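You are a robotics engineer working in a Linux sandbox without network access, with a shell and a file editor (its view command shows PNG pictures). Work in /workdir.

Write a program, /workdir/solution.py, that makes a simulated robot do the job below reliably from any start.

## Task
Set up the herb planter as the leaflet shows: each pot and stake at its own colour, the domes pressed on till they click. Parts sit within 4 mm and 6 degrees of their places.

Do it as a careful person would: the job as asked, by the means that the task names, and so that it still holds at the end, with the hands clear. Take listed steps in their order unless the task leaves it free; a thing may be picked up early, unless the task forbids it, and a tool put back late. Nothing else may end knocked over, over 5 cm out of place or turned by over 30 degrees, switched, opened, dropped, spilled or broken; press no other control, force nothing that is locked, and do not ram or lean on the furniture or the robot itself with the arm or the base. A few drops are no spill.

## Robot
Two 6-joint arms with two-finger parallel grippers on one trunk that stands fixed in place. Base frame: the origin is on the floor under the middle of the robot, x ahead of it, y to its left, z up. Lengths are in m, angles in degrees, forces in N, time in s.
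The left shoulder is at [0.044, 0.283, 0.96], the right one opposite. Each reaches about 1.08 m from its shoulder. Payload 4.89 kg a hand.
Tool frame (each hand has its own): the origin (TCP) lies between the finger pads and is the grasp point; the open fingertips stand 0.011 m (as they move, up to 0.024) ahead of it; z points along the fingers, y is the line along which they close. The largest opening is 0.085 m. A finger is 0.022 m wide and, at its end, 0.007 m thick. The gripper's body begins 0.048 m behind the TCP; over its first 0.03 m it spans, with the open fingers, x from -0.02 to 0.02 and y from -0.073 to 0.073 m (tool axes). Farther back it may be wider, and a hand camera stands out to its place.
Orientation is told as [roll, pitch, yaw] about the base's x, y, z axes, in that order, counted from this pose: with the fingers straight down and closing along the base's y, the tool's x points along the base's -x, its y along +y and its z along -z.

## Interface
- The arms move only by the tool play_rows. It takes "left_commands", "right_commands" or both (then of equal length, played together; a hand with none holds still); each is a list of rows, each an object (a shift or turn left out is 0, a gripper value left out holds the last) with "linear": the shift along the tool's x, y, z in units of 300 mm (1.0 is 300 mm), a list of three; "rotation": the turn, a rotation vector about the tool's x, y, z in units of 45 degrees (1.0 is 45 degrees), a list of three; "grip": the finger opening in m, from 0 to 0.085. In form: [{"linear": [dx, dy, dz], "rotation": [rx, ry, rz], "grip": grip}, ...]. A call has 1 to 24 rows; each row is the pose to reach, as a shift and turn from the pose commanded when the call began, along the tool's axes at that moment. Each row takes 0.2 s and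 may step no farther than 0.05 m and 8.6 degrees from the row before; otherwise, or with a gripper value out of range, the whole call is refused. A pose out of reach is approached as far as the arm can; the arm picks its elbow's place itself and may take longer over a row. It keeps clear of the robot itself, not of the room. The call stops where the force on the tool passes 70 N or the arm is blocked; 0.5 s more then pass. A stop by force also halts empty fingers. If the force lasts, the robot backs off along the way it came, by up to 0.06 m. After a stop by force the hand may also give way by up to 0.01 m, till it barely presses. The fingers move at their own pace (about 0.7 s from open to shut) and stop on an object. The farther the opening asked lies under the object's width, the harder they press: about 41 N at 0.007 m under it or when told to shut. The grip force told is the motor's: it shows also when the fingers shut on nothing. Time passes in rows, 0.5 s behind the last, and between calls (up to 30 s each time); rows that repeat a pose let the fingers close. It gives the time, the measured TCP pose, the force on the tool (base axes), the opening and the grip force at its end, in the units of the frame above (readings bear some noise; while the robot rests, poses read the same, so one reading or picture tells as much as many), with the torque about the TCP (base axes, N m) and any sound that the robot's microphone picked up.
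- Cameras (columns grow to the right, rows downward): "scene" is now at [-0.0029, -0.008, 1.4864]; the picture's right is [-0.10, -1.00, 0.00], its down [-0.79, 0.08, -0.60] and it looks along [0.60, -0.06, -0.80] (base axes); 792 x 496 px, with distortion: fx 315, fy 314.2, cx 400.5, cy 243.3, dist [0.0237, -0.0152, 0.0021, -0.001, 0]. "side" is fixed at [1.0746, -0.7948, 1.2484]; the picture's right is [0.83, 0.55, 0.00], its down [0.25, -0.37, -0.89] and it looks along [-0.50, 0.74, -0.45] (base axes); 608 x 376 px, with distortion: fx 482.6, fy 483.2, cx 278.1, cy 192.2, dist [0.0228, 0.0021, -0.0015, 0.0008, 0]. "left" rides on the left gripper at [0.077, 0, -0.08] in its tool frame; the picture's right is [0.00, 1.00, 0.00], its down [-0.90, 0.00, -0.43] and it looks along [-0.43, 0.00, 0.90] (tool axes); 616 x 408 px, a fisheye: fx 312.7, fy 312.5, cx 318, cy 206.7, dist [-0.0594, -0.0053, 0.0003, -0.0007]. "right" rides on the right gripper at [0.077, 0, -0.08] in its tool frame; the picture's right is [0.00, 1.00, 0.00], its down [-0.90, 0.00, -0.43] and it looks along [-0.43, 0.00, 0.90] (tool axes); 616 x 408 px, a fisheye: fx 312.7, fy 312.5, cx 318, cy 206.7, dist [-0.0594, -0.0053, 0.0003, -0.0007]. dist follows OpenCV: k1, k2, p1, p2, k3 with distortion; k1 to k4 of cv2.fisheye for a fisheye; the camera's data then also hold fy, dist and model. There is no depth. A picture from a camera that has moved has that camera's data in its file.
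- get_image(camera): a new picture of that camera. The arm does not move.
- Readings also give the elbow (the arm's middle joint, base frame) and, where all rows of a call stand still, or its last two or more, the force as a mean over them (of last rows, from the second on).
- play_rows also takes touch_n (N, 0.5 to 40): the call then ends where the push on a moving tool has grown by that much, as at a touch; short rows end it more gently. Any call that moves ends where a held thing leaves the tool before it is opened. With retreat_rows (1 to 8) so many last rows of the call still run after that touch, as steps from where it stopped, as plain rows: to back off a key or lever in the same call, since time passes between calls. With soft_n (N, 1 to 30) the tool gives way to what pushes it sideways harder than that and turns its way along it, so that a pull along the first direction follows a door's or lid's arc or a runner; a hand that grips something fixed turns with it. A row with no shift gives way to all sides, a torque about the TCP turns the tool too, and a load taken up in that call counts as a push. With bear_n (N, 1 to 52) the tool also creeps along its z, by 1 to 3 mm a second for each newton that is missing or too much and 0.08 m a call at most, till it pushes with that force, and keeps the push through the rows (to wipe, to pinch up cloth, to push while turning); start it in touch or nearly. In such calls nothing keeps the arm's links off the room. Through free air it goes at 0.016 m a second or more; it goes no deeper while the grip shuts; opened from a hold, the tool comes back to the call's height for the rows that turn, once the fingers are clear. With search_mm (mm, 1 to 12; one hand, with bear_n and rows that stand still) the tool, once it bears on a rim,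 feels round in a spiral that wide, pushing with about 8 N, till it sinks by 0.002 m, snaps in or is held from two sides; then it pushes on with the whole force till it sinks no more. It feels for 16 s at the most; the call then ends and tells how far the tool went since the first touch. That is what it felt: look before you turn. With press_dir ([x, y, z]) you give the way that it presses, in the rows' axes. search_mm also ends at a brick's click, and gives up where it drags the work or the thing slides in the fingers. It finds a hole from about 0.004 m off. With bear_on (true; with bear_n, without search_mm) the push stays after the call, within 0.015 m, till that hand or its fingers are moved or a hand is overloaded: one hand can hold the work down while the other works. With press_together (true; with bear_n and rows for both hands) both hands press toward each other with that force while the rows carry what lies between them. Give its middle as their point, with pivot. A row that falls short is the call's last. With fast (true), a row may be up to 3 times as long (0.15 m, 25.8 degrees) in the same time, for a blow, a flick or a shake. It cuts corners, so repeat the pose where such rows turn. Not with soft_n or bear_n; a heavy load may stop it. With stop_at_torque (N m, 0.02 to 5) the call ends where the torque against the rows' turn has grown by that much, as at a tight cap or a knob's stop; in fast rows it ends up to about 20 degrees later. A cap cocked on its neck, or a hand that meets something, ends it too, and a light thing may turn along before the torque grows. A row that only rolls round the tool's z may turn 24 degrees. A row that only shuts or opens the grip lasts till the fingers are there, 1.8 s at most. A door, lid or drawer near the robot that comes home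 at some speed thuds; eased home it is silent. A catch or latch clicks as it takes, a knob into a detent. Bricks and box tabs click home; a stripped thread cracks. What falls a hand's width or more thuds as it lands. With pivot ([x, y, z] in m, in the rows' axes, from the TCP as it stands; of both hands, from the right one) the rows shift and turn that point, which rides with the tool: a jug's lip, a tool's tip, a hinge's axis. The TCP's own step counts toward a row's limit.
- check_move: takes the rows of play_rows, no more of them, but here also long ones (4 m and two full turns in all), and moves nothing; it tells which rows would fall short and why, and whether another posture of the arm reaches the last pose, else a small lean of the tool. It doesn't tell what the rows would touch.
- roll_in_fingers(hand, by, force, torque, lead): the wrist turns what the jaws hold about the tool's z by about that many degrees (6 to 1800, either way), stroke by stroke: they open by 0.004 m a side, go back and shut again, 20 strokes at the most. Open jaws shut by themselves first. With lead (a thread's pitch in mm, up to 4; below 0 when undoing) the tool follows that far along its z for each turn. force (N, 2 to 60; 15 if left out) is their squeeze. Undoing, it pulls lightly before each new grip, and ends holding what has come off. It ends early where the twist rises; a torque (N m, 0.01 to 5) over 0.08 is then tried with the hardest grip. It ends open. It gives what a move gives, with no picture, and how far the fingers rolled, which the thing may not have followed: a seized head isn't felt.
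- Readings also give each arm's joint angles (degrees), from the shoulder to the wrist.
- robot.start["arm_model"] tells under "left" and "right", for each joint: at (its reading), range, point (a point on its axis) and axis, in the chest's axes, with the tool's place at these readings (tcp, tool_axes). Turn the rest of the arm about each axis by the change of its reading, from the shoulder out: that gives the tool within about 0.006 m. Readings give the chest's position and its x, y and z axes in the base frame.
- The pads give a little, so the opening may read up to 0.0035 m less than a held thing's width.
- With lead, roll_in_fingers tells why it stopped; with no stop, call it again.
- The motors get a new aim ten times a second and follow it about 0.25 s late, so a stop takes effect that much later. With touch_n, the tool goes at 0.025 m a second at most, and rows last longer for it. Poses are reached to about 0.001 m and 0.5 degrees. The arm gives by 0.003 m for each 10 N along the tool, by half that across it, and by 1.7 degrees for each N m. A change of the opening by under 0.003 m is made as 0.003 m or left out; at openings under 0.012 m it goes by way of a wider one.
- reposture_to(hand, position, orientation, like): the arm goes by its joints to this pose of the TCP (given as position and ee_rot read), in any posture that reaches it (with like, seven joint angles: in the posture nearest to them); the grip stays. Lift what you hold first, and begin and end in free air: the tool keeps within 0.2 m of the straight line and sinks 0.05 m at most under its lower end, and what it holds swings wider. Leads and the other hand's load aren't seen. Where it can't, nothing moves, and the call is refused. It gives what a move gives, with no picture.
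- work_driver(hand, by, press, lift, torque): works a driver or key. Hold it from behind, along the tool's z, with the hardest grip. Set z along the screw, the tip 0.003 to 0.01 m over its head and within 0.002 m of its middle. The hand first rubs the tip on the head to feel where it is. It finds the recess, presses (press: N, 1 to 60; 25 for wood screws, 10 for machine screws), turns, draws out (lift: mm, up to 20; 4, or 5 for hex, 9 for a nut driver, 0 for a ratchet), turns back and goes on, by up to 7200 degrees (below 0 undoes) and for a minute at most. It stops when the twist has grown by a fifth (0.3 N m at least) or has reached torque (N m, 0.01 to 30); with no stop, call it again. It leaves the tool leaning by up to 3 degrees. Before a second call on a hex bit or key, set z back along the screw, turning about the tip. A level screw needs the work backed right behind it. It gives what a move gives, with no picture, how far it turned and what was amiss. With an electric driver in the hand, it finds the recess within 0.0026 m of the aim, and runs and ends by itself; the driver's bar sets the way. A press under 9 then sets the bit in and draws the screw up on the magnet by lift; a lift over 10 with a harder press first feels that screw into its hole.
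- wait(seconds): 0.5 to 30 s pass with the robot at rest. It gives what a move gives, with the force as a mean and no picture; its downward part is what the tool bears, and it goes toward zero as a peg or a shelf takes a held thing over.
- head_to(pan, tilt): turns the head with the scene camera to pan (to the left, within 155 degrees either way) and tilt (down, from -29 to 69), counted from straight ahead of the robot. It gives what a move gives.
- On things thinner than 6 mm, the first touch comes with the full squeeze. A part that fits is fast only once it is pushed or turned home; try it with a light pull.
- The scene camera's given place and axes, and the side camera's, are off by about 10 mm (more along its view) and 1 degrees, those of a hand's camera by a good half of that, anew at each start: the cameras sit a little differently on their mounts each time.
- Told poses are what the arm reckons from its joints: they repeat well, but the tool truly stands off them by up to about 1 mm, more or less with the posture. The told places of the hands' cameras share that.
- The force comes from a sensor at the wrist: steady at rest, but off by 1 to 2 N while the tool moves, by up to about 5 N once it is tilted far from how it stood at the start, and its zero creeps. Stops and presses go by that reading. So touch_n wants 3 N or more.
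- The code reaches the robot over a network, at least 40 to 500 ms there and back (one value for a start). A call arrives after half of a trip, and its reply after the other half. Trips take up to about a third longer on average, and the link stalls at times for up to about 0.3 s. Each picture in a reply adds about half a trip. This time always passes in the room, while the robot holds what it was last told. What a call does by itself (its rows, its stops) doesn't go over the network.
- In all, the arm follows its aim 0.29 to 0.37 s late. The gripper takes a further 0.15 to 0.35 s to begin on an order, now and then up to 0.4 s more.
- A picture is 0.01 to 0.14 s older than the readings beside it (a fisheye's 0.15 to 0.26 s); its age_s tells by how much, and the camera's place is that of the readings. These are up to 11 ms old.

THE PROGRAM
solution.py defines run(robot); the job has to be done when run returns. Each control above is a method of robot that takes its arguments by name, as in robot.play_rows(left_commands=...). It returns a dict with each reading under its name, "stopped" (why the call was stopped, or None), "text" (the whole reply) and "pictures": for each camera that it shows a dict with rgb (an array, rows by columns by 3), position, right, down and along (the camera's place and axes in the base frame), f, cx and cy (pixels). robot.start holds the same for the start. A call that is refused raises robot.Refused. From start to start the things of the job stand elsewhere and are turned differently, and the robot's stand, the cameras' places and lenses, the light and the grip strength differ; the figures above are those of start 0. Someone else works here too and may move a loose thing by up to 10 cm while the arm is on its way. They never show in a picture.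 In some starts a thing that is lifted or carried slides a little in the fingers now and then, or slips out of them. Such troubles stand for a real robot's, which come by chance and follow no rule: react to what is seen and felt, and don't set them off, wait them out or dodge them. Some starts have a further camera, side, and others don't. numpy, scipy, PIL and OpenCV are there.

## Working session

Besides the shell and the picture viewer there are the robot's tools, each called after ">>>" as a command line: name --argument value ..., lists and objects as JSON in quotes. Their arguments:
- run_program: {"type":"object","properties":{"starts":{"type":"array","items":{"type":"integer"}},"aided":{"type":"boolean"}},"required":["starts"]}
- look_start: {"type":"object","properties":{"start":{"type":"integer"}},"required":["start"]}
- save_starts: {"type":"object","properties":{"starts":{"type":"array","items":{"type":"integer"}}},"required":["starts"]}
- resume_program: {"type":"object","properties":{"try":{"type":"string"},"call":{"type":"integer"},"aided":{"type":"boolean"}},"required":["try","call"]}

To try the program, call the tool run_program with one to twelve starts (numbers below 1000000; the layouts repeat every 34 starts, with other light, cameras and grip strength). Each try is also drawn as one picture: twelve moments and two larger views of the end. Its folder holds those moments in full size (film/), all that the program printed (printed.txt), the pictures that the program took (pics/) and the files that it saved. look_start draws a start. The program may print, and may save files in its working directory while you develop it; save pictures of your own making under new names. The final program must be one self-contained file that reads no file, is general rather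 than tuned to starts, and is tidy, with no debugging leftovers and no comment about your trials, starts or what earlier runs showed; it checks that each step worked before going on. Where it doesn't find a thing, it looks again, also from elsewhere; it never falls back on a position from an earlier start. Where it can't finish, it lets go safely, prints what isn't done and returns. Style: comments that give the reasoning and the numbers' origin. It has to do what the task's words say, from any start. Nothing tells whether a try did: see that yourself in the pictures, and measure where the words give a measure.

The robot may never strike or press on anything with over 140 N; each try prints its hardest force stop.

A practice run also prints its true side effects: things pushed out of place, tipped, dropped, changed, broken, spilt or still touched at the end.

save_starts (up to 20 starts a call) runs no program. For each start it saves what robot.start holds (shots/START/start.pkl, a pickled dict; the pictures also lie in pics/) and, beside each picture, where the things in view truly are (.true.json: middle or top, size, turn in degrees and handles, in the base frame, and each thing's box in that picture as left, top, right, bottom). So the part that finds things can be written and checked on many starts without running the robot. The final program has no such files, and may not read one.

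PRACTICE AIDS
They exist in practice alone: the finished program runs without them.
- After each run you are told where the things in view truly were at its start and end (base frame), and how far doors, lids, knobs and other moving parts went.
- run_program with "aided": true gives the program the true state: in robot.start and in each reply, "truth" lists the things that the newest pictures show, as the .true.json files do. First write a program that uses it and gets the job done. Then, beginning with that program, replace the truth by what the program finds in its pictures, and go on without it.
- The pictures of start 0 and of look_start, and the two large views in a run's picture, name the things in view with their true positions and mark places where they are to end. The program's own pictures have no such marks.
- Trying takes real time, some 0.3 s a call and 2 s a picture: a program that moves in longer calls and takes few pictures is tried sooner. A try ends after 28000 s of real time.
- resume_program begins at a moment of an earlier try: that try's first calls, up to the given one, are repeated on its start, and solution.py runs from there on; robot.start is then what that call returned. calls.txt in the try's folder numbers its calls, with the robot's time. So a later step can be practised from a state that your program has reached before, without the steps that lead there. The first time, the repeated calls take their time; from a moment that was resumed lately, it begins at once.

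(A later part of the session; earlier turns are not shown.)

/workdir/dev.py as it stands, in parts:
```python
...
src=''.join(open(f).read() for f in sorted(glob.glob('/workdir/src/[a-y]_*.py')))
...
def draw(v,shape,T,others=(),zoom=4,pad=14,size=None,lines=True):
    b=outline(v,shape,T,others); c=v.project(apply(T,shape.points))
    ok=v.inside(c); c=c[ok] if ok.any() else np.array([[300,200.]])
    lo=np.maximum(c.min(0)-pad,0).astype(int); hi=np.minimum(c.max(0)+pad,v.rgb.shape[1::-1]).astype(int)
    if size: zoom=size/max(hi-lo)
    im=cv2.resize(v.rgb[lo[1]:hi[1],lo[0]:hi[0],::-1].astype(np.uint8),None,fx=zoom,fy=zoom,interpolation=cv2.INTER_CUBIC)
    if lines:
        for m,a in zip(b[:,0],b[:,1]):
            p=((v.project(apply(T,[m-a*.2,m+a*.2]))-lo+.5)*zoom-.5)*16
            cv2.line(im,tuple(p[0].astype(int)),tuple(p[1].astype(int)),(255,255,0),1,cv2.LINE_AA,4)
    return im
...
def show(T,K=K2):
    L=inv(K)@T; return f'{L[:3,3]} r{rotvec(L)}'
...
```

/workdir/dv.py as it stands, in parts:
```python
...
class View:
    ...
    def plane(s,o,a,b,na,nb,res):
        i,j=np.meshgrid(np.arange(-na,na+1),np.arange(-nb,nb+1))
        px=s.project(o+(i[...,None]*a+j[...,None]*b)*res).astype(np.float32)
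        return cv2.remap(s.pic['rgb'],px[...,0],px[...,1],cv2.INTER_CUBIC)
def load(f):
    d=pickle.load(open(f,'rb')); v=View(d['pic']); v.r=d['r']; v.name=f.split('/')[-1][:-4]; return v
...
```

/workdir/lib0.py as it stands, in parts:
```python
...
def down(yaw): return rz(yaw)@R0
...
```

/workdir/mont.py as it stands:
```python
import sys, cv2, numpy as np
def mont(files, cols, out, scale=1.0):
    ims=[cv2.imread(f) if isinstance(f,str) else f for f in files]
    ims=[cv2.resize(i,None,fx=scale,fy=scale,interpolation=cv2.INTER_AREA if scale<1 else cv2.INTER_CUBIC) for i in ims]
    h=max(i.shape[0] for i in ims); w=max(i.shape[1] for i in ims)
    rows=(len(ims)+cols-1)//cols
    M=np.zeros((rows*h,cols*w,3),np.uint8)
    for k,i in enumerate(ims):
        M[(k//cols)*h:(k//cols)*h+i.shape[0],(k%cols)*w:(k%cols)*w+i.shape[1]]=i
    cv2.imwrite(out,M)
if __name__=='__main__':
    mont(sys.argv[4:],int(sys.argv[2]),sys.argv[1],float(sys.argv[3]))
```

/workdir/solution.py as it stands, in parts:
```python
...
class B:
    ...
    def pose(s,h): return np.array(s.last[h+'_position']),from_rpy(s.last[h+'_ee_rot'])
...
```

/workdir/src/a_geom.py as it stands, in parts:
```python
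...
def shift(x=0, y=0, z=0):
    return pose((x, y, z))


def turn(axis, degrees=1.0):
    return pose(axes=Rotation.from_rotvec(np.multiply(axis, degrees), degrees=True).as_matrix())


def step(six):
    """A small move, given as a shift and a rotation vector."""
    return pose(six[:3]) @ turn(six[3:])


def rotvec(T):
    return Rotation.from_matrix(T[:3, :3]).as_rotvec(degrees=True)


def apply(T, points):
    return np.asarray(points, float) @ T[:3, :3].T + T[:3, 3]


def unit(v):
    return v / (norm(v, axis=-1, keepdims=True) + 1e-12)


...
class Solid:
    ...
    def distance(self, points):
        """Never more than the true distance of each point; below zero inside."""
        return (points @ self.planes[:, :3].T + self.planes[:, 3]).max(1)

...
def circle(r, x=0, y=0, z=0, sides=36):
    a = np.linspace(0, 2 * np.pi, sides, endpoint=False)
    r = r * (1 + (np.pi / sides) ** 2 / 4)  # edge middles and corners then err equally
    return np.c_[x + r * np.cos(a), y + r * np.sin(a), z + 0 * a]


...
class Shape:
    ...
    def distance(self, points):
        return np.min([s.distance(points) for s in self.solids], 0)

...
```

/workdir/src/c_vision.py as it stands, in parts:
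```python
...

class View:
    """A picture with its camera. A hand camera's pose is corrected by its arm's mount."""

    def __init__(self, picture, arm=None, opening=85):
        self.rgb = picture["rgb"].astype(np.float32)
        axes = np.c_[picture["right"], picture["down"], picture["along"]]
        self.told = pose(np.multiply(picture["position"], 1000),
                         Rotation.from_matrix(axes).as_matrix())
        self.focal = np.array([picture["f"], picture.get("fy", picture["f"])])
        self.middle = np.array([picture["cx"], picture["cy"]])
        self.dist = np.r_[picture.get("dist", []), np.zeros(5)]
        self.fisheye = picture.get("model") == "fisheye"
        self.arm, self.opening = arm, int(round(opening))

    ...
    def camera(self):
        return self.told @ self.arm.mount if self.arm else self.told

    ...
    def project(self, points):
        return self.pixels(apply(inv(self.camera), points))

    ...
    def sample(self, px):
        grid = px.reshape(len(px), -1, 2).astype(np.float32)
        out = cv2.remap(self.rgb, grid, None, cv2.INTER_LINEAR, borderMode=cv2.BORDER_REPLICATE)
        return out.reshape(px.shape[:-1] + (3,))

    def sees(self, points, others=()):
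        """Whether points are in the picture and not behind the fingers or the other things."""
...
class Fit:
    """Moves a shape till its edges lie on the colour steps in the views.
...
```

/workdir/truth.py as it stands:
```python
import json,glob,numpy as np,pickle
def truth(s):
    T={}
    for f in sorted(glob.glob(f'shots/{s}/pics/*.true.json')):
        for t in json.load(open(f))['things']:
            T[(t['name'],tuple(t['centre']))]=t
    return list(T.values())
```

View /workdir/v/a.png

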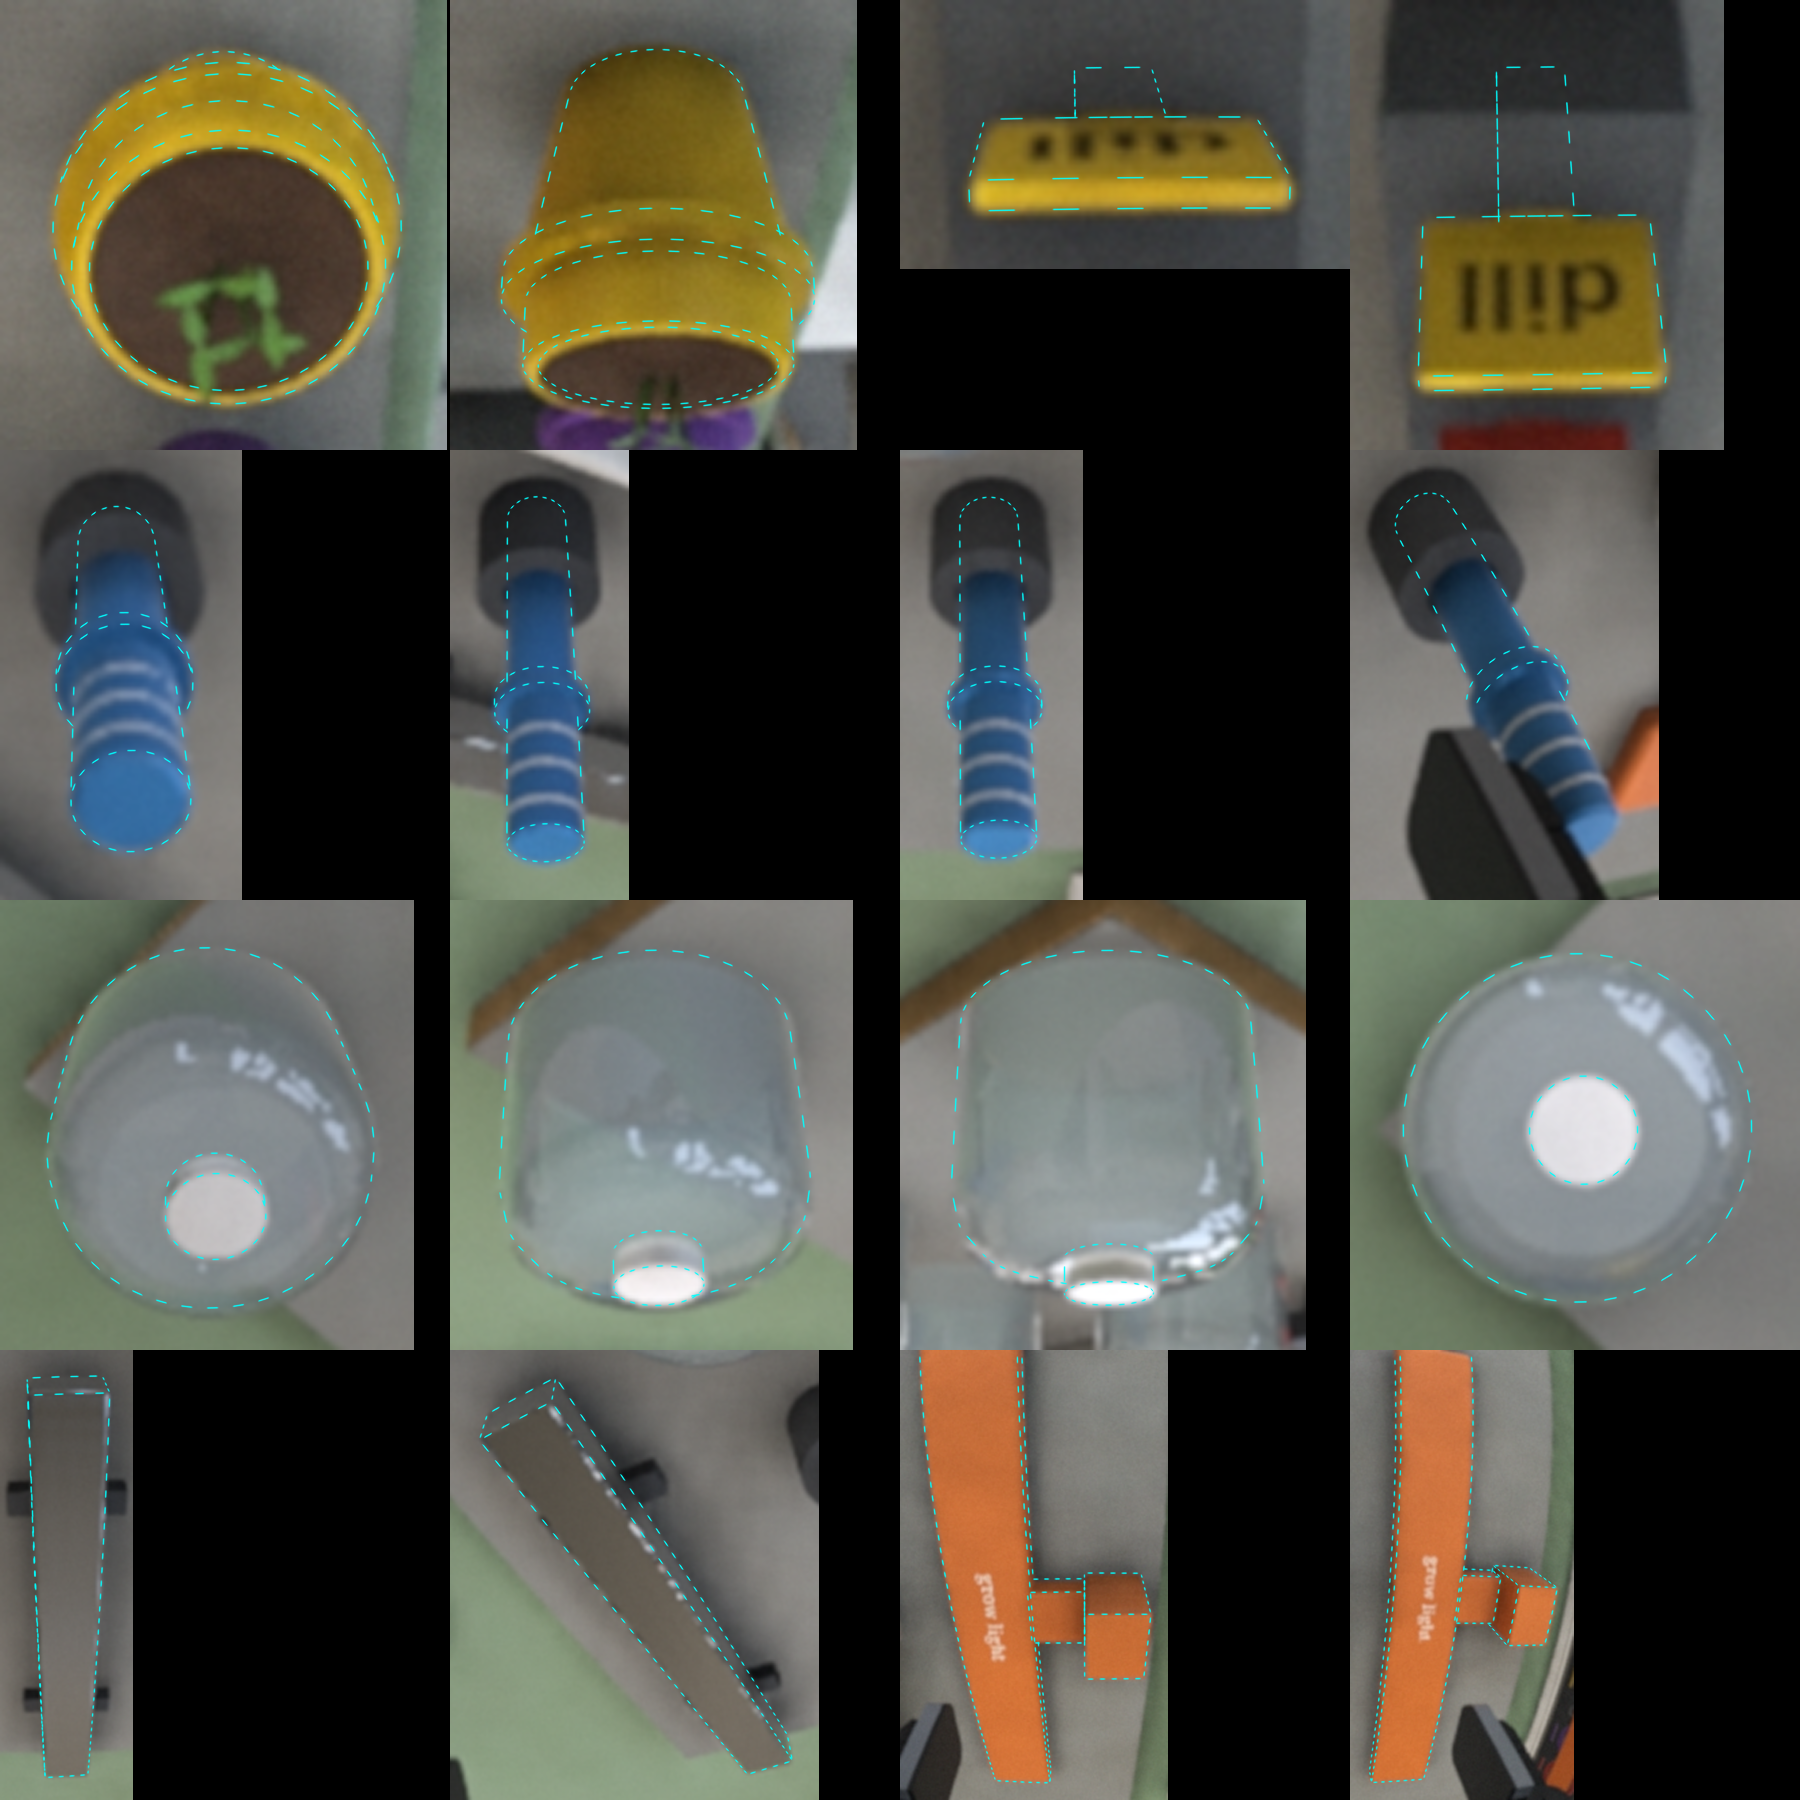

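```bash
cd /workdir; df -h . | tail -1; cat start0/pics/000_left.json; echo; python3 - <<'EOF'
from dev import *
for s in (0,2,9,13,20):
    d=pickle.load(open(f'shots/{s}/start.pkl','rb'))
    for h in('left','right'):
        T=pose(np.multiply(d[h+'_position'],1000),Rotation.from_euler('xyz',d[h+'_ee_rot'],degrees=True).as_matrix())@DOWN
        C=inv(T)@View(d['pictures'][h]).told; E=inv(CAMERA)@C; print(s,h,E[:3,3],rotvec(E),d[h+'_position'],d[h+'_joint angles'])
m=d['arm_model']['left']
for k in m: print(k,m[k])
EOF
grep -rn "check_move" old/*.py runs/*/solution.py | head -3; grep -rn -i "fall short\|row [0-9]*:" runs/*/printed.txt | head -5 | cut -c1-400
```

```text
/dev/vda        252G  1.8G   80G   3% /
{"position": [0.5661, 0.216, 1.1292], "right": [-0.0004, 1.0, 0.0004], "down": [0.903, 0.0002, 0.4296], "along": [0.4296, 0.0005, -0.903], "f": 312.7, "cx": 318.0, "cy": 206.7, "fy": 312.5, "dist": [-0.0594, -0.0053, 0.0003, -0.0007], "model": "fisheye", "age_s": 0.212}
0 left [0.2  0.42 0.98] [ 0.04  0.03 -0.01] [0.6423, 0.2158, 1.0504] [6.8, 16.1, 0.0, 85.1, 101.2, 90.0, 6.8]
0 right [-0.2  0.   0. ] [0.   0.05 0.04] [0.5104, -0.3324, 1.0969] [-6.0, -6.9, 0.0, 103.2, 96.3, 90.0, -6.0]
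2 left [ 0.43 -0.3   0.48] [0.03 0.02 0.  ] [0.6515, 0.2563, 1.0151] [2.8, 16.7, 0.0, 89.6, 106.4, 90.0, 2.7]
2 right [ 0.07 -0.04 -0.28] [ 0.02 -0.01  0.03] [0.6499, -0.3091, 1.0988] [-2.2, 12.8, 0.0, 82.1, 95.0, 90.0, -2.2]
9 left [-0.5  -0.11  0.65] [ 0.01  0.16 -0.02] [0.3664, 0.5272, 1.0361] [-43.7, -26.9, 0.0, 125.9, 99.1, 89.9, -43.7]
9 right [-0.1   0.58  0.17] [-0.01  0.14  0.01] [0.5595, 0.0204, 1.0041] [29.8, 24.1, 0.0, 80.9, 105.0, 89.9, 29.7]
13 left [ 0.   -0.18 -0.09] [ 0.07 -0.03 -0.07] [0.1645, 0.8042, 1.0924] [-94.5, -15.8, 0.0, 110.8, 95.0, 90.0, -94.4]
13 right [-0.2   0.31 -0.18] [ 0.1  -0.02 -0.03] [0.47, 0.0616, 1.0668] [37.4, 17.8, 0.0, 80.4, 98.2, 90.0, 37.3]
20 left [ 0.16 -0.53  0.04] [ 0.07  0.05 -0.  ] [0.6329, 0.1368, 1.0297] [14.2, 19.6, 0.0, 83.5, 103.2, 90.0, 14.1]
20 right [-0.2   0.05  0.13] [0.04 0.04 0.02] [0.5591, -0.2858, 1.0844] [0.0, 1.5, 0.0, 97.1, 98.6, 90.0, 0.0]
at [14.21, 19.6, 0.0, 83.48, 103.15, 90.02, 14.14]
range [[-170.0, 170.0], [-95.0, 112.0], [0.0, 0.0], [2.0, 164.0], [-66.0, 273.0], [-170.0, 170.0], [-175.0, 175.0]]
point [[0.06, 0.42, 0.0], [0.0261, 0.2862, 0.0], [0.0261, 0.2862, 0.0], [0.1965, 0.3782, 0.4004], [0.5666, 0.2845, 0.3117], [0.5355, 0.1614, 0.3117], [0.6325, 0.1369, 0.2118]]
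axis [[0.0, 0.0, -1.0], [0.2454, 0.9694, 0.0], [0.0, 0.0, 0.0], [0.2454, 0.9694, 0.0], [-0.2454, -0.9694, 0.0], [0.9694, -0.2454, 0.0013], [-0.0013, 0.0, 1.0]]
slides [False, False, False, False, False, False, False]
tcp [0.6327, 0.1369, 0.0698]
tool_axes [[-1.0, 0.0011, -0.0013], [0.0011, 1.0, 0.0], [0.0013, 0.0, -1.0]]
old/e1.py:28:    print(robot.check_move(right_commands=[{'linear':[0,0,-.1]}]))
runs/004_start2/solution.py:70:    print(robot.check_move(right_commands=[{'linear':[0,0,-.1]}]))
runs/008_start2/solution.py:107:        print(robot.check_move(right_commands=b.rows(h,[(b.cmd[h][0],Rg@rz(s*a)) for a in (60,120,179)]))['text'])
runs/008_start2/printed.txt:27:right hand would fall short: row 1, 2, 3 (row 1: joint 6 at its end (1 is at the shoulder); short by 0.002 m and 27.0 degrees; another posture of the arm reaches the last pose)
runs/008_start2/printed.txt:29:522.8 rolled [ 203.2  117.7 1020.5] cmdz 1020.0 F[0.9, -0.5, -1.9] op 22.1 g43.0 | [ 217.8  166.9 1003. ] y-70.0 t84 [0.982, 1.024] ['right hand out of reach, approached as far as the arm can: row 1 (row 1: joint 6 at its end (1 is at the shoulder); short by 0.001 m and 7.0 degrees)']
runs/008_start2/printed.txt:31:529.4 over [335.5  89.3 886.8] cmdz 980.0 F[0.9, -0.2, -1.6] op 22.1 g42.9 | [353.6 137.2 868. ] y-78.0 t81 [0.841, 0.894] ['right hand out of reach, approached as far as the arm can: row 2 (row 2: joint 6 at its end (1 is at the shoulder); short by 0.015 m and 6.0 degrees)']
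runs/009_start2/printed.txt:7:right hand would fall short: row 1, 2, 3 (row 1: joint 6 at its end (1 is at the shoulder); short by 0.002 m and 28.0 degrees; another posture of the arm reaches the last pose)
```

```bash
cd /workdir; cat > src/d_arm.py <<'EOF'
# ------------------------------------------------------------------------------------ moving

class Trouble(Exception):
    """A step didn't work out."""


def raised(T, by):
    return shift(z=by) @ T


class Arm:
    """One arm with its gripper and camera."""

    def __init__(self, robot, side):
        self.robot, self.side = robot, side
        self.mount = np.eye(4)
        self.heard = []
        self.read(robot.start)
        model = robot.start["arm_model"][side]
        used = [0, 1, 3, 4, 5, 6]  # the model's third joint is a dummy
        chest = pose(np.multiply(robot.start["chest position"], 1000),
                     np.transpose(robot.start["chest axes"]))
        self.zero, self.limits = np.array(model["at"])[used], np.array(model["range"])[used]
        self.pivots = apply(chest, np.multiply(model["point"], 1000)[used])
        self.axes = unit(np.array(model["axis"])[used] @ chest[:3, :3].T)
        self.rest = chest @ pose(np.multiply(model["tcp"], 1000), np.transpose(model["tool_axes"]))

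    def read(self, reply):
        side = self.side
        axes = Rotation.from_euler("xyz", reply[side + "_ee_rot"], degrees=True).as_matrix()
        self.tool = pose(np.multiply(reply[side + "_position"], 1000), axes) @ DOWN
        self.opening = 1000 * reply[side + "_opening"]
        self.force = np.array(reply[side + "_contact_force"])
        self.joints = np.delete(reply[side + "_joint angles"], 2)
        self.heard += [line for line in reply["text"].splitlines() if line.startswith("heard")]

    def forward(self, joints):
        """For rows of joint angles: the tool's poses, and the joints' places and axes."""
        T = np.tile(np.eye(4), (len(joints), 1, 1))
        places, axes = [], []
        for pivot, axis, change in zip(self.pivots, self.axes, (joints - self.zero).T):
            places.append(T[:, :3, :3] @ pivot + T[:, :3, 3])
            axes.append(T[:, :3, :3] @ axis)
            link = np.tile(np.eye(4), (len(joints), 1, 1))
            link[:, :3, :3] = Rotation.from_rotvec(np.outer(change, axis), degrees=True).as_matrix()
            link[:, :3, 3] = pivot - link[:, :3, :3] @ pivot
            T = T @ link
        return T @ self.rest, np.stack(places, 1), np.stack(axes, 1)

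    def solve(self, poses):
        """Joint angles for tool poses, elbow up and hand down, and which of them are usable."""
        poses = np.array(poses)
        out = poses[:, :2, 3] - self.pivots[0, :2]
        q = np.tile([0.0, 10, 90, 100, 90, 0], (len(poses), 1))
        # The pan joint turns clockwise, and the hand stands some 14 degrees right of the arm.
        q[:, 0] = -np.degrees(np.arctan2(out[:, 1], out[:, 0])) - 14
        q[:, 5] = q[:, 0] + np.degrees(np.arctan2(-poses[:, 0, 1], poses[:, 1, 1]))
        for _ in range(20):
            T, places, axes = self.forward(q)
            twist = Rotation.from_matrix(poses[:, :3, :3] @ T[:, :3, :3].transpose(0, 2, 1))
            # 300 mm, the hand's length, makes turns comparable with shifts.
            error = np.c_[poses[:, :3, 3] - T[:, :3, 3], 300 * twist.as_rotvec()]
            J = np.concatenate([np.cross(axes, T[:, None, :3, 3] - places), 300 * axes], 2)
            change = np.linalg.solve(J @ J.transpose(0, 2, 1) + 100 * np.eye(6), J @ error[..., None])
            q += np.degrees(change[..., 0]).clip(-25, 25)
            q[:, 2] = q[:, 2].clip(*self.limits[2])
        q[:, 5] = (q[:, 5] + 180) % 360 - 180
        usable = ((q > self.limits[:, 0] + 10) & (q < self.limits[:, 1] - 10)).all(1)
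        return q, usable & (norm(error, axis=1) < 1) & (abs(q[:, 4] - 90) < 60)

    def strain(self, poses):
        """What speaks against these tool poses: infinite out of reach, else little where the
        elbow is neither stretched nor folded and the wrist is near the middle of its roll."""
        q, usable = self.solve(poses)
        cost = 0.2 * (abs(q[:, 2] - 85) - 40).clip(0) + 0.02 * abs(q[:, 5])
        return np.where(usable, cost, np.inf)

    def play(self, poses, grip=None, **options):
        """Plays tool poses as rows. Gives why it stopped early, or None."""
        while poses:
            rows = []
            for T in poses[:24]:
                move = inv(self.tool) @ T
                rows.append({"linear": (move[:3, 3] / 300).tolist(),
                             "rotation": (rotvec(move) / 45).tolist()})
                if grip is not None:
                    rows[-1]["grip"] = float(np.clip(grip, 0, 85)) / 1000
            reply = self.robot.play_rows(**{self.side + "_commands": rows}, **options)
            self.read(reply)
            if reply["stopped"]:
                return reply["stopped"]
            poses = poses[24:]
        return None

    def move(self, *waypoints, pace=40, settle=0, **options):
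        """Goes straight from pose to pose, pace mm and at most 7 degrees a row."""
        poses, last = [], self.tool
        for T in waypoints:
            leg = inv(last) @ T
            six = np.r_[leg[:3, 3], rotvec(leg)]
            n = int(max(norm(six[:3]) / pace, norm(six[3:]) / 7)) + 1
            poses += [last @ step(six * k / n) for k in range(1, n + 1)]
            last = T
        return self.play(poses + [last] * settle, **options)

    def go(self, *waypoints, **options):
        """A move through free air, which has to arrive."""
        why = self.move(*waypoints, **options)
        miss = inv(self.tool) @ waypoints[-1]
        if why or norm(miss[:3, 3]) > 30 or norm(rotvec(miss)) > 5:
            raise Trouble(f"the {self.side} hand didn't arrive ({why})")

    def feel(self, goal, force=4):
        """Moves gently till it touches (3 mm rows; 4 N is just over the sensor's drift).
        Gives how far it stayed short of the goal."""
        self.move(goal, pace=3, touch_n=force)
        return norm((self.tool - goal)[:3, 3])

    def grip(self, opening):
        self.play([self.tool], grip=opening)

    def travel(self, goal, height, **options):
        """Up to the height, across and down. On the way across, the tool turns as it would
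        with the joints moving evenly, so that the wrist never runs into the end of its roll."""
        ends = [raised(T, max(0, height - T[2, 3])) for T in (self.tool, goal)]
        q = self.solve(ends)[0]
        q[0, 5] += 360 * np.round((self.joints[5] - q[0, 5]) / 360)
        n = int(abs(q[1] - q[0]).max() / 30) + 2
        across = self.forward(np.linspace(q[0], q[1], n))[0]
        across[:, :3, 3] = np.linspace(ends[0][:3, 3], ends[1][:3, 3], n)
        self.go(ends[0], *across[1:-1], ends[1], goal, **options)

    def look(self):
        picture = self.robot.get_image(camera=self.side)["pictures"][self.side]
        return View(picture, self, self.opening)


EOF
cat > t3.py <<'EOF'
from dev import *
class R: pass
for s in (2,13):
    r=R(); r.start=pickle.load(open(f'shots/{s}/start.pkl','rb'))
    for h in('left','right'):
        a=Arm(r,h); print(a.solve([a.tool]),a.joints)
rng=np.random.default_rng(0)
Q=np.c_[rng.uniform(-70,70,500),rng.uniform(-20,70,500),rng.uniform(15,150,500),rng.uniform(-50,50,500),rng.uniform(45,135,500),rng.uniform(-160,160,500)]
Q[:,3]+=Q[:,1]+Q[:,2]
P=a.forward(Q)[0]; t=time.time(); q,ok=a.solve(P); print(time.time()-t,ok.mean(),(abs(q-Q).max(1)<1).mean(),(ok&(abs(q-Q).max(1)>1)).sum())
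print(Q[~ok][:10])
EOF
python3 t3.py
```

```text
(array([[  2.87,  16.71,  89.59, 106.41,  90.01,   2.68]]), array([ True])) [  2.8  16.7  89.6 106.4  90.    2.7]
(array([[-2.26, 12.8 , 82.13, 95.04, 90.  , -2.16]]), array([ True])) [-2.2 12.8 82.1 95.  90.  -2.2]
(array([[-94.42, -15.76, 110.82,  95.06,  90.  , -94.43]]), array([ True])) [-94.5 -15.8 110.8  95.   90.  -94.4]
(array([[37.36, 17.85, 80.33, 98.18, 90.  , 37.36]]), array([ True])) [37.4 17.8 80.4 98.2 90.  37.3]
0.057439565658569336 0.86 0.85 6
[[  43.86  -18.91   96.24   29.65   52.01   46.5 ]
 [  23.89   -7.13   24.5   -23.27   52.53  136.61]
 [  60.77   -2.49  122.38   88.76   74.72  -41.5 ]
 [  54.64   -6.73   94.75   54.39   48.55 -133.6 ]
 [  61.9    -5.08   68.47   90.13  102.17  -93.79]
 [  59.8    22.59  130.01  170.64   89.74 -155.05]
 [  69.31   17.55   51.2    67.26   75.86  -17.14]
 [  62.85   14.73   44.09   49.58   61.8  -132.42]
 [  60.49   -8.25  126.33   84.56   68.57   -5.98]
 [  65.51   22.54  117.12  166.12   56.75 -148.96]]
```

```bash
cd /workdir; python3 - <<'EOF'
s=open('src/d_arm.py').read()
a=s.index("        # The pan joint turns clockwise"); b=s.index("        for _ in range(20):")
s=s[:a]+"""        # The arms are mirror images; each hand stands some 14 degrees inside its arm's plane.
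        way = np.sign(self.axes[0, 2])
        q[:, 0] = way * np.degrees(np.arctan2(out[:, 1], out[:, 0])) - 14
        q[:, 5] = q[:, 0] - way * np.degrees(np.arctan2(-poses[:, 0, 1], poses[:, 1, 1]))
"""+s[b:]
open('src/d_arm.py','w').write(s)
EOF
python3 t3.py
```

```text
(array([[  2.87,  16.71,  89.59, 106.41,  90.01,   2.68]]), array([ True])) [  2.8  16.7  89.6 106.4  90.    2.7]
(array([[-2.26, 12.8 , 82.13, 95.04, 90.  , -2.16]]), array([ True])) [-2.2 12.8 82.1 95.  90.  -2.2]
(array([[-94.42, -15.76, 110.82,  95.06,  90.  , -94.43]]), array([ True])) [-94.5 -15.8 110.8  95.   90.  -94.4]
(array([[37.36, 17.85, 80.33, 98.18, 90.  , 37.36]]), array([ True])) [37.4 17.8 80.4 98.2 90.  37.3]
0.10103988647460938 0.994 0.992 1
[[  19.17  -12.68   16.76  -41.12  132.96   74.81]
 [ -46.61  -12.13   15.26  -25.76  129.23 -121.42]
 [  45.63  -13.22   25.99  -28.68  134.96 -134.17]]
```

```bash
cd /workdir; cat >> src/c_vision.py <<'EOF'
CELL = 3  # mm; about one pixel of the head camera on the table


def cue(rgb, name):
    """How much each colour looks like the name: one of TONE, "light" or "dark"."""
    if name not in TONE:
        # Blue tells clear plastic and white from both the grey board and a coloured table.
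        return np.log(rgb[..., 2] + 10) * (1 if name == "light" else -1)
    likeness = unit(rgb - rgb.mean(-1, keepdims=True)) @ np.array(list(TONE.values())).T
    hue = (likeness.argmax(-1) == list(TONE).index(name)) & (likeness.max(-1) > 0.9)
    return hue * ((np.ptp(rgb, axis=-1) / (rgb.max(-1) + 10) - 0.3) / 0.2).clip(0, 1)


def level_grid(centre, half):
    line = np.arange(-(half // CELL), half // CELL + 1) * CELL
    return np.stack(np.meshgrid(line, line, [0], indexing="ij"), -1)[:, :, 0] + centre


def cue_map(views, name, grid, others=()):
    """The views' mean cue on a level grid. Only things at that height line up in all views."""
    total, count = np.zeros((2,) + grid.shape[:2])
    coarse = grid[::4, ::4]
    for view in views:
        seen = view.sees(coarse.reshape(-1, 3), others).reshape(coarse.shape[:2])
        seen = np.kron(ndimage.binary_erosion(seen), np.ones((4, 4)))[:len(grid), :len(grid)]
        # Steep, near views count most: in them a thing hides little beside it.
        way = view.camera[:3, 3] - grid
        weight = seen * (way[..., 2].clip(0) / (way ** 2).sum(-1)) ** 4
        total += weight * cue(view.sample(view.project(grid)), name)
        count += weight
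    if count.any():
        total = np.where(count > 0, total / count.clip(1e-30), total.sum() / count.sum())
    return total.astype(np.float32)


def peaks(score, count, apart):
    tops = np.argwhere(score == ndimage.maximum_filter(score, 2 * apart // CELL + 1))
    return [tuple(p) for p in tops[np.argsort(-score[tuple(tops.T)])[:count]]]


def spot_deck(view, centre, half):
    """Finds the row of four coloured rings. Its length in the picture gives its height."""
    grid = level_grid(centre, half)
    ring = (abs(norm(level_grid(0, 36), axis=-1) - 27) < 7).astype(np.float32)
    maps = {colour: cv2.filter2D(cue_map([view], colour, grid), -1, ring / ring.sum())
            for colour in RING_X}
    best, found = 0.1, None  # a ring fills about half of its band
    for green, red in itertools.product(peaks(maps["green"], 8, 30), peaks(maps["red"], 8, 30)):
        row = np.subtract(red, green) / (RING_X["red"] - RING_X["green"])
        middle, scale = np.add(red, green) / 2, 1 / (CELL * norm(row) + 1e-9)
        score = min(maps[c][tuple(np.round(middle + x * row).astype(int))]
                    for c, x in RING_X.items())
        if score > best and 0.75 < scale < 1.3:
            eye = view.camera[:3, 3]
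            place = eye + scale * ((grid[green] + grid[red]) / 2 - eye)
            best, found = score, (pose(place) @ turn(Z, np.degrees(np.arctan2(row[1], row[0])))
                                  @ shift(y=-RING_Y))
    return found


def spot(views, shape, name, rest, height, headings, centre, half, others, count):
    """Likely poses of a shape that lies as in rest, turned to one of the headings: where its
    level cut at that height stands out most from the band round it."""
    grid = level_grid((*centre[:2], height), half)
    seen = cue_map(views, name, grid, others)
    patch = level_grid(Z * height, shape.radius + 15)
    rest = shift(*-apply(rest, shape.centre)[:2]) @ rest
    scores = []
    for yaw in headings:
        gap = shape.distance(apply(inv(turn(Z, yaw) @ rest), patch.reshape(-1, 3)))
        inside = (gap < 1).reshape(patch.shape[:2])
        away = ndimage.distance_transform_edt(~inside) * CELL
        band = (away > 4) & (away < 13)
        scores.append(cv2.filter2D(seen, -1, (inside / inside.sum() - band / band.sum())))
    score, which = np.max(scores, 0), np.argmax(scores, 0)
    return [(score[p], shift(*grid[p][:2]) @ turn(Z, headings[which[p]]) @ rest)
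            for p in peaks(score, count, 24)]


EOF
cat > t4.py <<'EOF'
from dev import *
from truth import truth
E=[]
for s in range(34):
    d=pickle.load(open(f'shots/{s}/start.pkl','rb')); v=View(d['pictures']['scene']); t=time.time()
    T=spot_deck(v,(550,0,750),700)
    dk=[x for x in truth(s) if x['name']=='pot deck'][0]; K=pose(np.multiply(dk['centre'],1e3)-[0,0,4])@turn(Z,dk['yaw'])
    if T is None: print(s,None); continue
    f=Fit([v],DECK,T,(10,10,20,0,0,2))
    print(s,f'{time.time()-t:.1f}',show(T,K),show(f.pose,K),f.support)
EOF
python3 t4.py
```

```text
0 0.6 [-9.82  1.84  3.31] r[ 0.    0.   -0.55] [-8.19  0.68  4.22] r[ 0.    0.   -0.77] [0.51]
1 0.7 [10.98  4.08 10.28] r[0.   0.   1.08] [11.96  3.71  9.66] r[0.   0.   0.85] [0.49]
2 0.5 [4.79 0.21 3.31] r[0.   0.   0.55] [5.71 1.12 3.82] r[0.   0.   0.31] [0.6]
3 0.6 [  6.78  -1.36 -32.46] r[0. 0. 0.] [  3.97  -2.86 -26.7 ] r[ 0.   0.  -0.7] [0.54]
4 0.7 [  3.87  11.02 -10.53] r[0.   0.   0.56] [ 3.06 10.47 -9.75] r[0.   0.   0.07] [0.56]
5 0.7 [  5.78   2.65 -10.54] r[ 0.    0.   -0.56] [ 11.17   5.79 -18.7 ] r[ 0.    0.   -0.38] [0.51]
6 0.7 [-24.85 -18.    16.74] r[ 0.    0.   -0.54] [-19.01 -14.18   8.4 ] r[ 0.    0.   -0.32] [0.62]
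7 0.7 [ -0.86   4.86 -17.72] r[0. 0. 0.] [  1.01   6.58 -19.45] r[0.   0.   0.31] [0.66]
8 0.7 [  7.92   0.51 -10.53] r[ 0.    0.   -0.56] [ 6.02  1.28 -9.56] r[ 0.    0.   -0.64] [0.59]
9 0.7 [-1.77 -8.97  0.94] r[0. 0. 0.] [ 2.39 -7.49 -2.67] r[0.   0.   0.02] [0.61]
10 0.7 [ -3.62 -14.11   3.34] r[ 0.    0.   -0.55] [ -0.38 -11.82  -0.64] r[ 0.    0.   -0.85] [0.63]
11 0.7 [  7.15 -10.62  16.77] r[ 0.    0.   -0.54] [  5.36 -12.44  18.85] r[ 0.    0.   -0.59] [0.58]
12 0.7 [ -7.2   11.2  -17.73] r[0. 0. 0.] [ -6.58  12.48 -17.25] r[ 0.    0.   -0.02] [0.57]
13 0.7 [-0.97 -0.5  19.86] r[0. 0. 0.] [ 2.39  0.1  17.57] r[0.   0.   0.01] [0.64]
14 0.7 [  1.   -11.92  10.07] r[0. 0. 0.] [ 4.91 -8.85  4.85] r[0.   0.   0.03] [0.56]
15 0.7 [  3.01  22.06 -24.97] r[0.   0.   0.57] [ -1.14  18.59 -17.62] r[0.   0.   0.66] [0.54]
16 0.7 [12.54  6.7  -3.56] r[0. 0. 0.] [13.2   7.48 -3.21] r[ 0.    0.   -0.03] [0.61]
17 0.7 [  3.38 -10.76 -17.72] r[0. 0. 0.] [  7.04  -7.79 -23.12] r[ 0.    0.   -0.58] [0.6]
18 None
19 0.7 [12.47 -9.86 -3.58] r[0. 0. 0.] [11.72 -9.72 -2.2 ] r[ 0.    0.   -0.68] [0.64]
20 0.7 [-14.38  -9.99  -3.42] r[0.  0.  1.1] [-16.75 -11.37   1.94] r[0.   0.   0.81] [0.57]
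21 0.7 [ 0.82 -3.63 10.03] r[0. 0. 0.] [ 3.83 -1.53  5.86] r[0.   0.   0.26] [0.56]
22 0.7 [-15.2    4.74  -3.47] r[0. 0. 0.] [-13.66   5.45  -3.18] r[ 0.   0.  -0.2] [0.61]
23 0.6 [ 5.93  2.59 -3.45] r[ 0.   0.  -1.1] [ 7.19  3.76 -4.63] r[ 0.    0.   -1.14] [0.55]
24 None
25 0.5 [ 4.62 -9.7  35.88] r[0. 0. 0.] [ 7.57 -8.3  32.6 ] r[0.   0.   0.27] [0.69]
26 0.5 [8.79 4.49 3.32] r[0.   0.   0.55] [11.49  6.    0.42] r[0.   0.   0.55] [0.55]
27 0.5 [ -8.84  -3.73 -10.56] r[ 0.    0.   -0.56] [ -7.08  -4.08 -11.62] r[ 0.    0.   -0.63] [0.66]
28 0.6 [ -1.06 -25.47  -8.82] r[ 0.    0.   -0.78] [ -4.53 -27.95  -3.34] r[ 0.   0.  -0.5] [0.55]
29 0.6 [  0.88  15.62 -24.98] r[0.   0.   0.57] [ -0.84  14.39 -22.4 ] r[0.  0.  0.2] [0.52]
30 0.6 [14.75 19.08 -3.45] r[0.  0.  1.1] [14.82 20.55 -5.03] r[0.   0.   0.87] [0.5]
31 0.6 [10.42 -7.45 10.24] r[0. 0. 0.] [12.42 -7.61  8.92] r[ 0.    0.   -0.09] [0.58]
32 0.6 [10.42 15.41 -3.41] r[0.  0.  1.1] [ 9.21 14.18 -1.03] r[0.  0.  1.1] [0.61]
33 0.6 [-2.7  10.51 16.75] r[0.   0.   0.54] [-2.54 11.57 16.24] r[ 0.    0.   -0.08] [0.58]
```

```bash
cd /workdir; cat > t5.py <<'EOF'
from dev import *
from truth import truth
for s in (2,12,18,24,25,31,15):
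    d=pickle.load(open(f'shots/{s}/start.pkl','rb')); v=View(d['pictures']['scene'])
    T=spot_deck(v,(550,0,750),700)
    dk=[x for x in truth(s) if x['name']=='pot deck'][0]; K=pose(np.multiply(dk['centre'],1e3)-[0,0,4])@turn(Z,dk['yaw'])
    f=Fit([v],DECK,K,(10,10,20,0,0,2))
    print(s,[np.median(v.sample(v.project(apply(f.pose,circle(27,x,8)))),0).round() for x in RING_X.values()], 'board',np.median(v.sample(v.project(apply(f.pose,[[x,y,-18] for x in range(-230,-180,10) for y in range(150,300,10)]))),0),'tank',np.median(v.sample(v.project(apply(f.pose,[[x,y,0] for x in range(-100,100,10) for y in range(140,170,10)]))),0))
    for c in ('scene','left','right'):
        p=d['pictures'][c]['rgb'].reshape(-1,3).astype(float); g=p.mean(1); b=p[(g>np.percentile(g,70))&(p.max(1)<250)]; print('   ',c,np.median(b/b.mean(1)[:,None],0),end='')
    print()
mont([f'shots/{s}/pics/000_{c}.png' for s in (18,24,25) for c in('scene','left','right')],3,'v/a.png',.8)
EOF
ls shots/18/pics; python3 t5.py
```

```text
000_left.json
000_left.png
000_left.true.json
000_right.json
000_right.png
000_right.true.json
000_scene.json
000_scene.png
000_scene.true.json
000_side.json
000_side.png
000_side.true.json
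2 [array([ 83., 133.,  76.], dtype=float32), array([202., 174.,  81.], dtype=float32), array([101.,  73., 129.], dtype=float32), array([149.,  67.,  61.], dtype=float32)] board [100.84  98.97  95.92] tank [159.64 154.69 145.27]
    scene [0.98 1.   1.01]    left [1.03 1.01 0.96]    right [1.02 0.99 0.98]
12 [array([ 78., 128.,  75.], dtype=float32), array([186., 167.,  78.], dtype=float32), array([ 92.,  69., 125.], dtype=float32), array([137.,  63.,  59.], dtype=float32)] board [92.22 98.34 94.91] tank [155.92 159.73 154.67]
    scene [0.94 1.01 1.05]    left [1.03 1.   0.97]    right [1.04 1.   0.96]
18 [array([ 84., 122.,  58.], dtype=float32), array([209., 163.,  63.], dtype=float32), array([105.,  66., 102.], dtype=float32), array([157.,  61.,  46.], dtype=float32)] board [114.12 100.14  79.78] tank [186.36 161.12 128.43]
    scene [1.14 1.01 0.85]    left [1.07 1.01 0.91]    right [1.06 1.01 0.93]
24 [array([67., 61., 46.], dtype=float32), array([83., 60., 51.], dtype=float32), array([122.,  55.,  51.], dtype=float32), array([138., 123., 103.], dtype=float32)] board [151.79 135.73 116.28] tank [214.01 185.87 156.26]
    scene [1.11 1.   0.88]    left [1.07 1.02 0.9 ]    right [1.08 1.01 0.92]
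25 [array([ 97., 159.,  79.], dtype=float32), array([241., 207.,  81.], dtype=float32), array([130.,  86., 156.], dtype=float32), array([193.,  75.,  63.], dtype=float32)] board [130.25 125.4  114.05] tank [215.13 203.72 183.92]
    scene [1.05 1.01 0.95]    left [1.05 1.01 0.94]    right [1.07 1.   0.93]
31 [array([121., 172.,  97.], dtype=float32), array([245., 221., 114.], dtype=float32), array([144.,  98., 154.], dtype=float32), array([204.,  90.,  78.], dtype=float32)] board [160.26 147.6  131.15] tank [245.33 223.2  197.65]
    scene [1.07 1.   0.92]    left [1.   1.02 0.98]    right [1.07 1.   0.93]
15 [array([ 85., 125.,  73.], dtype=float32), array([200., 164.,  75.], dtype=float32), array([101.,  67., 121.], dtype=float32), array([153.,  66.,  60.], dtype=float32)] board [102.94  99.78  90.71] tank [171.13 156.86 148.22]
    scene [1.04 0.98 0.98]    left [1.01 1.01 0.98]    right [1.04 1.   0.95]
```

View /workdir/v/a.png

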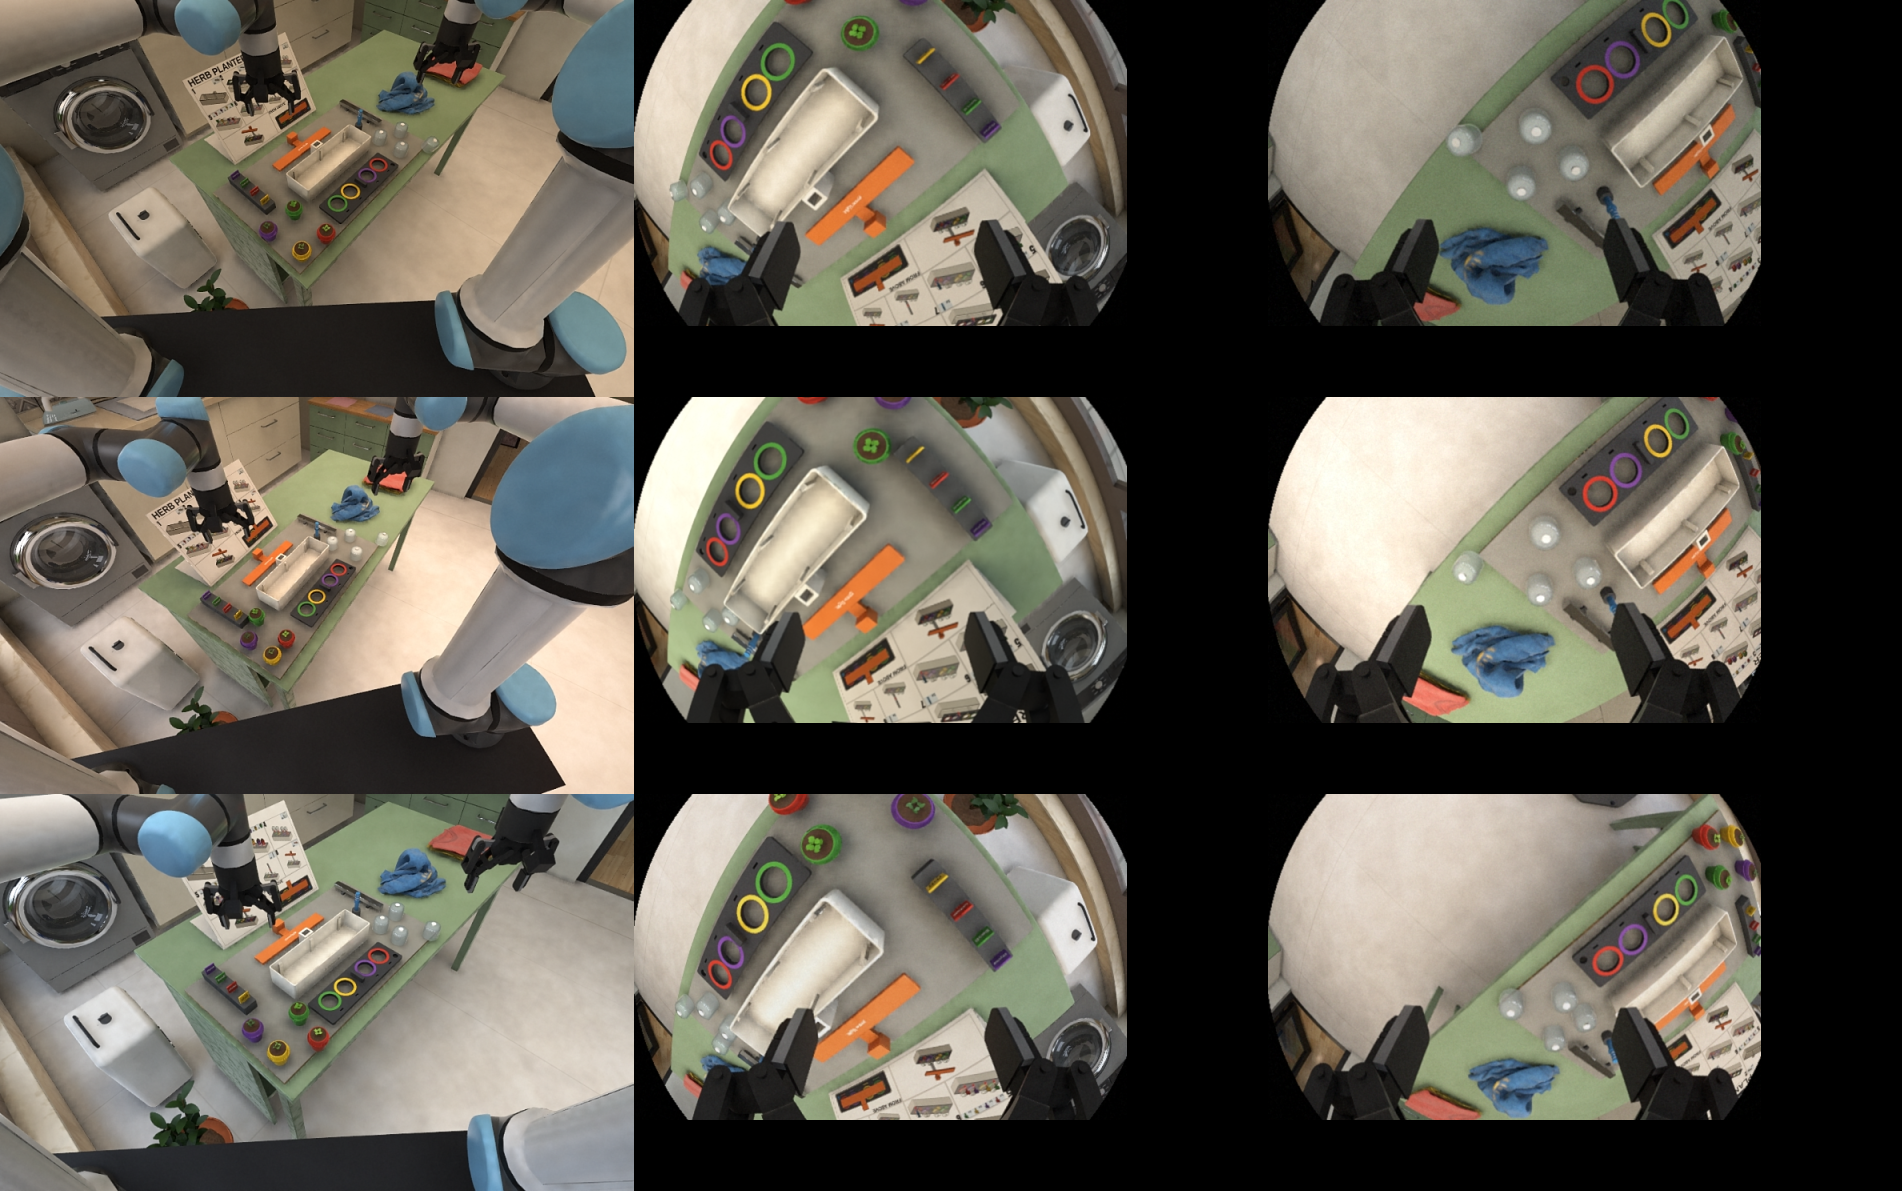

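```bash
cd /workdir; python3 - <<'EOF'
s=open('src/c_vision.py').read()
s=s.replace("""        self.rgb = picture["rgb"].astype(np.float32)
""","""        self.rgb = balanced(picture["rgb"].astype(np.float32))
""")
s=s.replace('''class View:
''','''def balanced(rgb):
    """Takes out the colour cast, judged by the pixels that are grey or white under some light."""
    some = rgb[::6, ::6].reshape(-1, 3)
    red, green, blue = some.T
    grey = ((abs(2 * green - red - blue) < 0.15 * green) & (abs(red - blue) < 0.4 * green)
            & (green > 80) & (some.max(1) < 250))
    return rgb / np.median(some[grey] / green[grey, None], 0) if grey.sum() > 100 else rgb


class View:
''')
open('src/c_vision.py','w').write(s)
EOF
sed -i 's/v.rgb\[lo\[1\]:hi\[1\],lo\[0\]:hi\[0\],::-1\].astype/v.rgb[lo[1]:hi[1],lo[0]:hi[0],::-1].clip(0,255).astype/' dev.py
cat > t4.py <<'EOF'
import dev
from dev import *
from truth import truth
exec(src[src.index('def spot_deck'):src.index('def spot(')].replace('return found','return found,best'))
for s in range(34):
    d=pickle.load(open(f'shots/{s}/start.pkl','rb')); v=View(d['pictures']['scene']); t=time.time()
    T,b=spot_deck(v,(550,0,750),700)
    dk=[x for x in truth(s) if x['name']=='pot deck'][0]; K=pose(np.multiply(dk['centre'],1e3)-[0,0,4])@turn(Z,dk['yaw'])
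    print(s,f'{b:.2f}',None if T is None else round(norm((T-K)[:3,3])),end=' | ')
EOF
python3 t4.py
```

```text
0 0.32 11 | 1 0.26 18 | 2 0.30 6 | 3 0.27 33 | 4 0.35 16 | 5 0.33 20 | 6 0.32 27 | 7 0.33 18 | 8 0.31 4 | 9 0.34 9 | 10 0.35 15 | 11 0.39 21 | 12 0.29 22 | 13 0.36 14 | 14 0.38 16 | 15 0.27 25 | 16 0.29 15 | 17 0.28 27 | 18 0.30 17 | 19 0.32 16 | 20 0.33 18 | 21 0.29 11 | 22 0.39 16 | 23 0.29 7 | 24 0.28 34 | 25 0.43 37 | 26 0.29 10 | 27 0.35 14 | 28 0.31 28 | 29 0.32 29 | 30 0.31 24 | 31 0.30 29 | 32 0.32 19 | 33 0.37 20 | 
```

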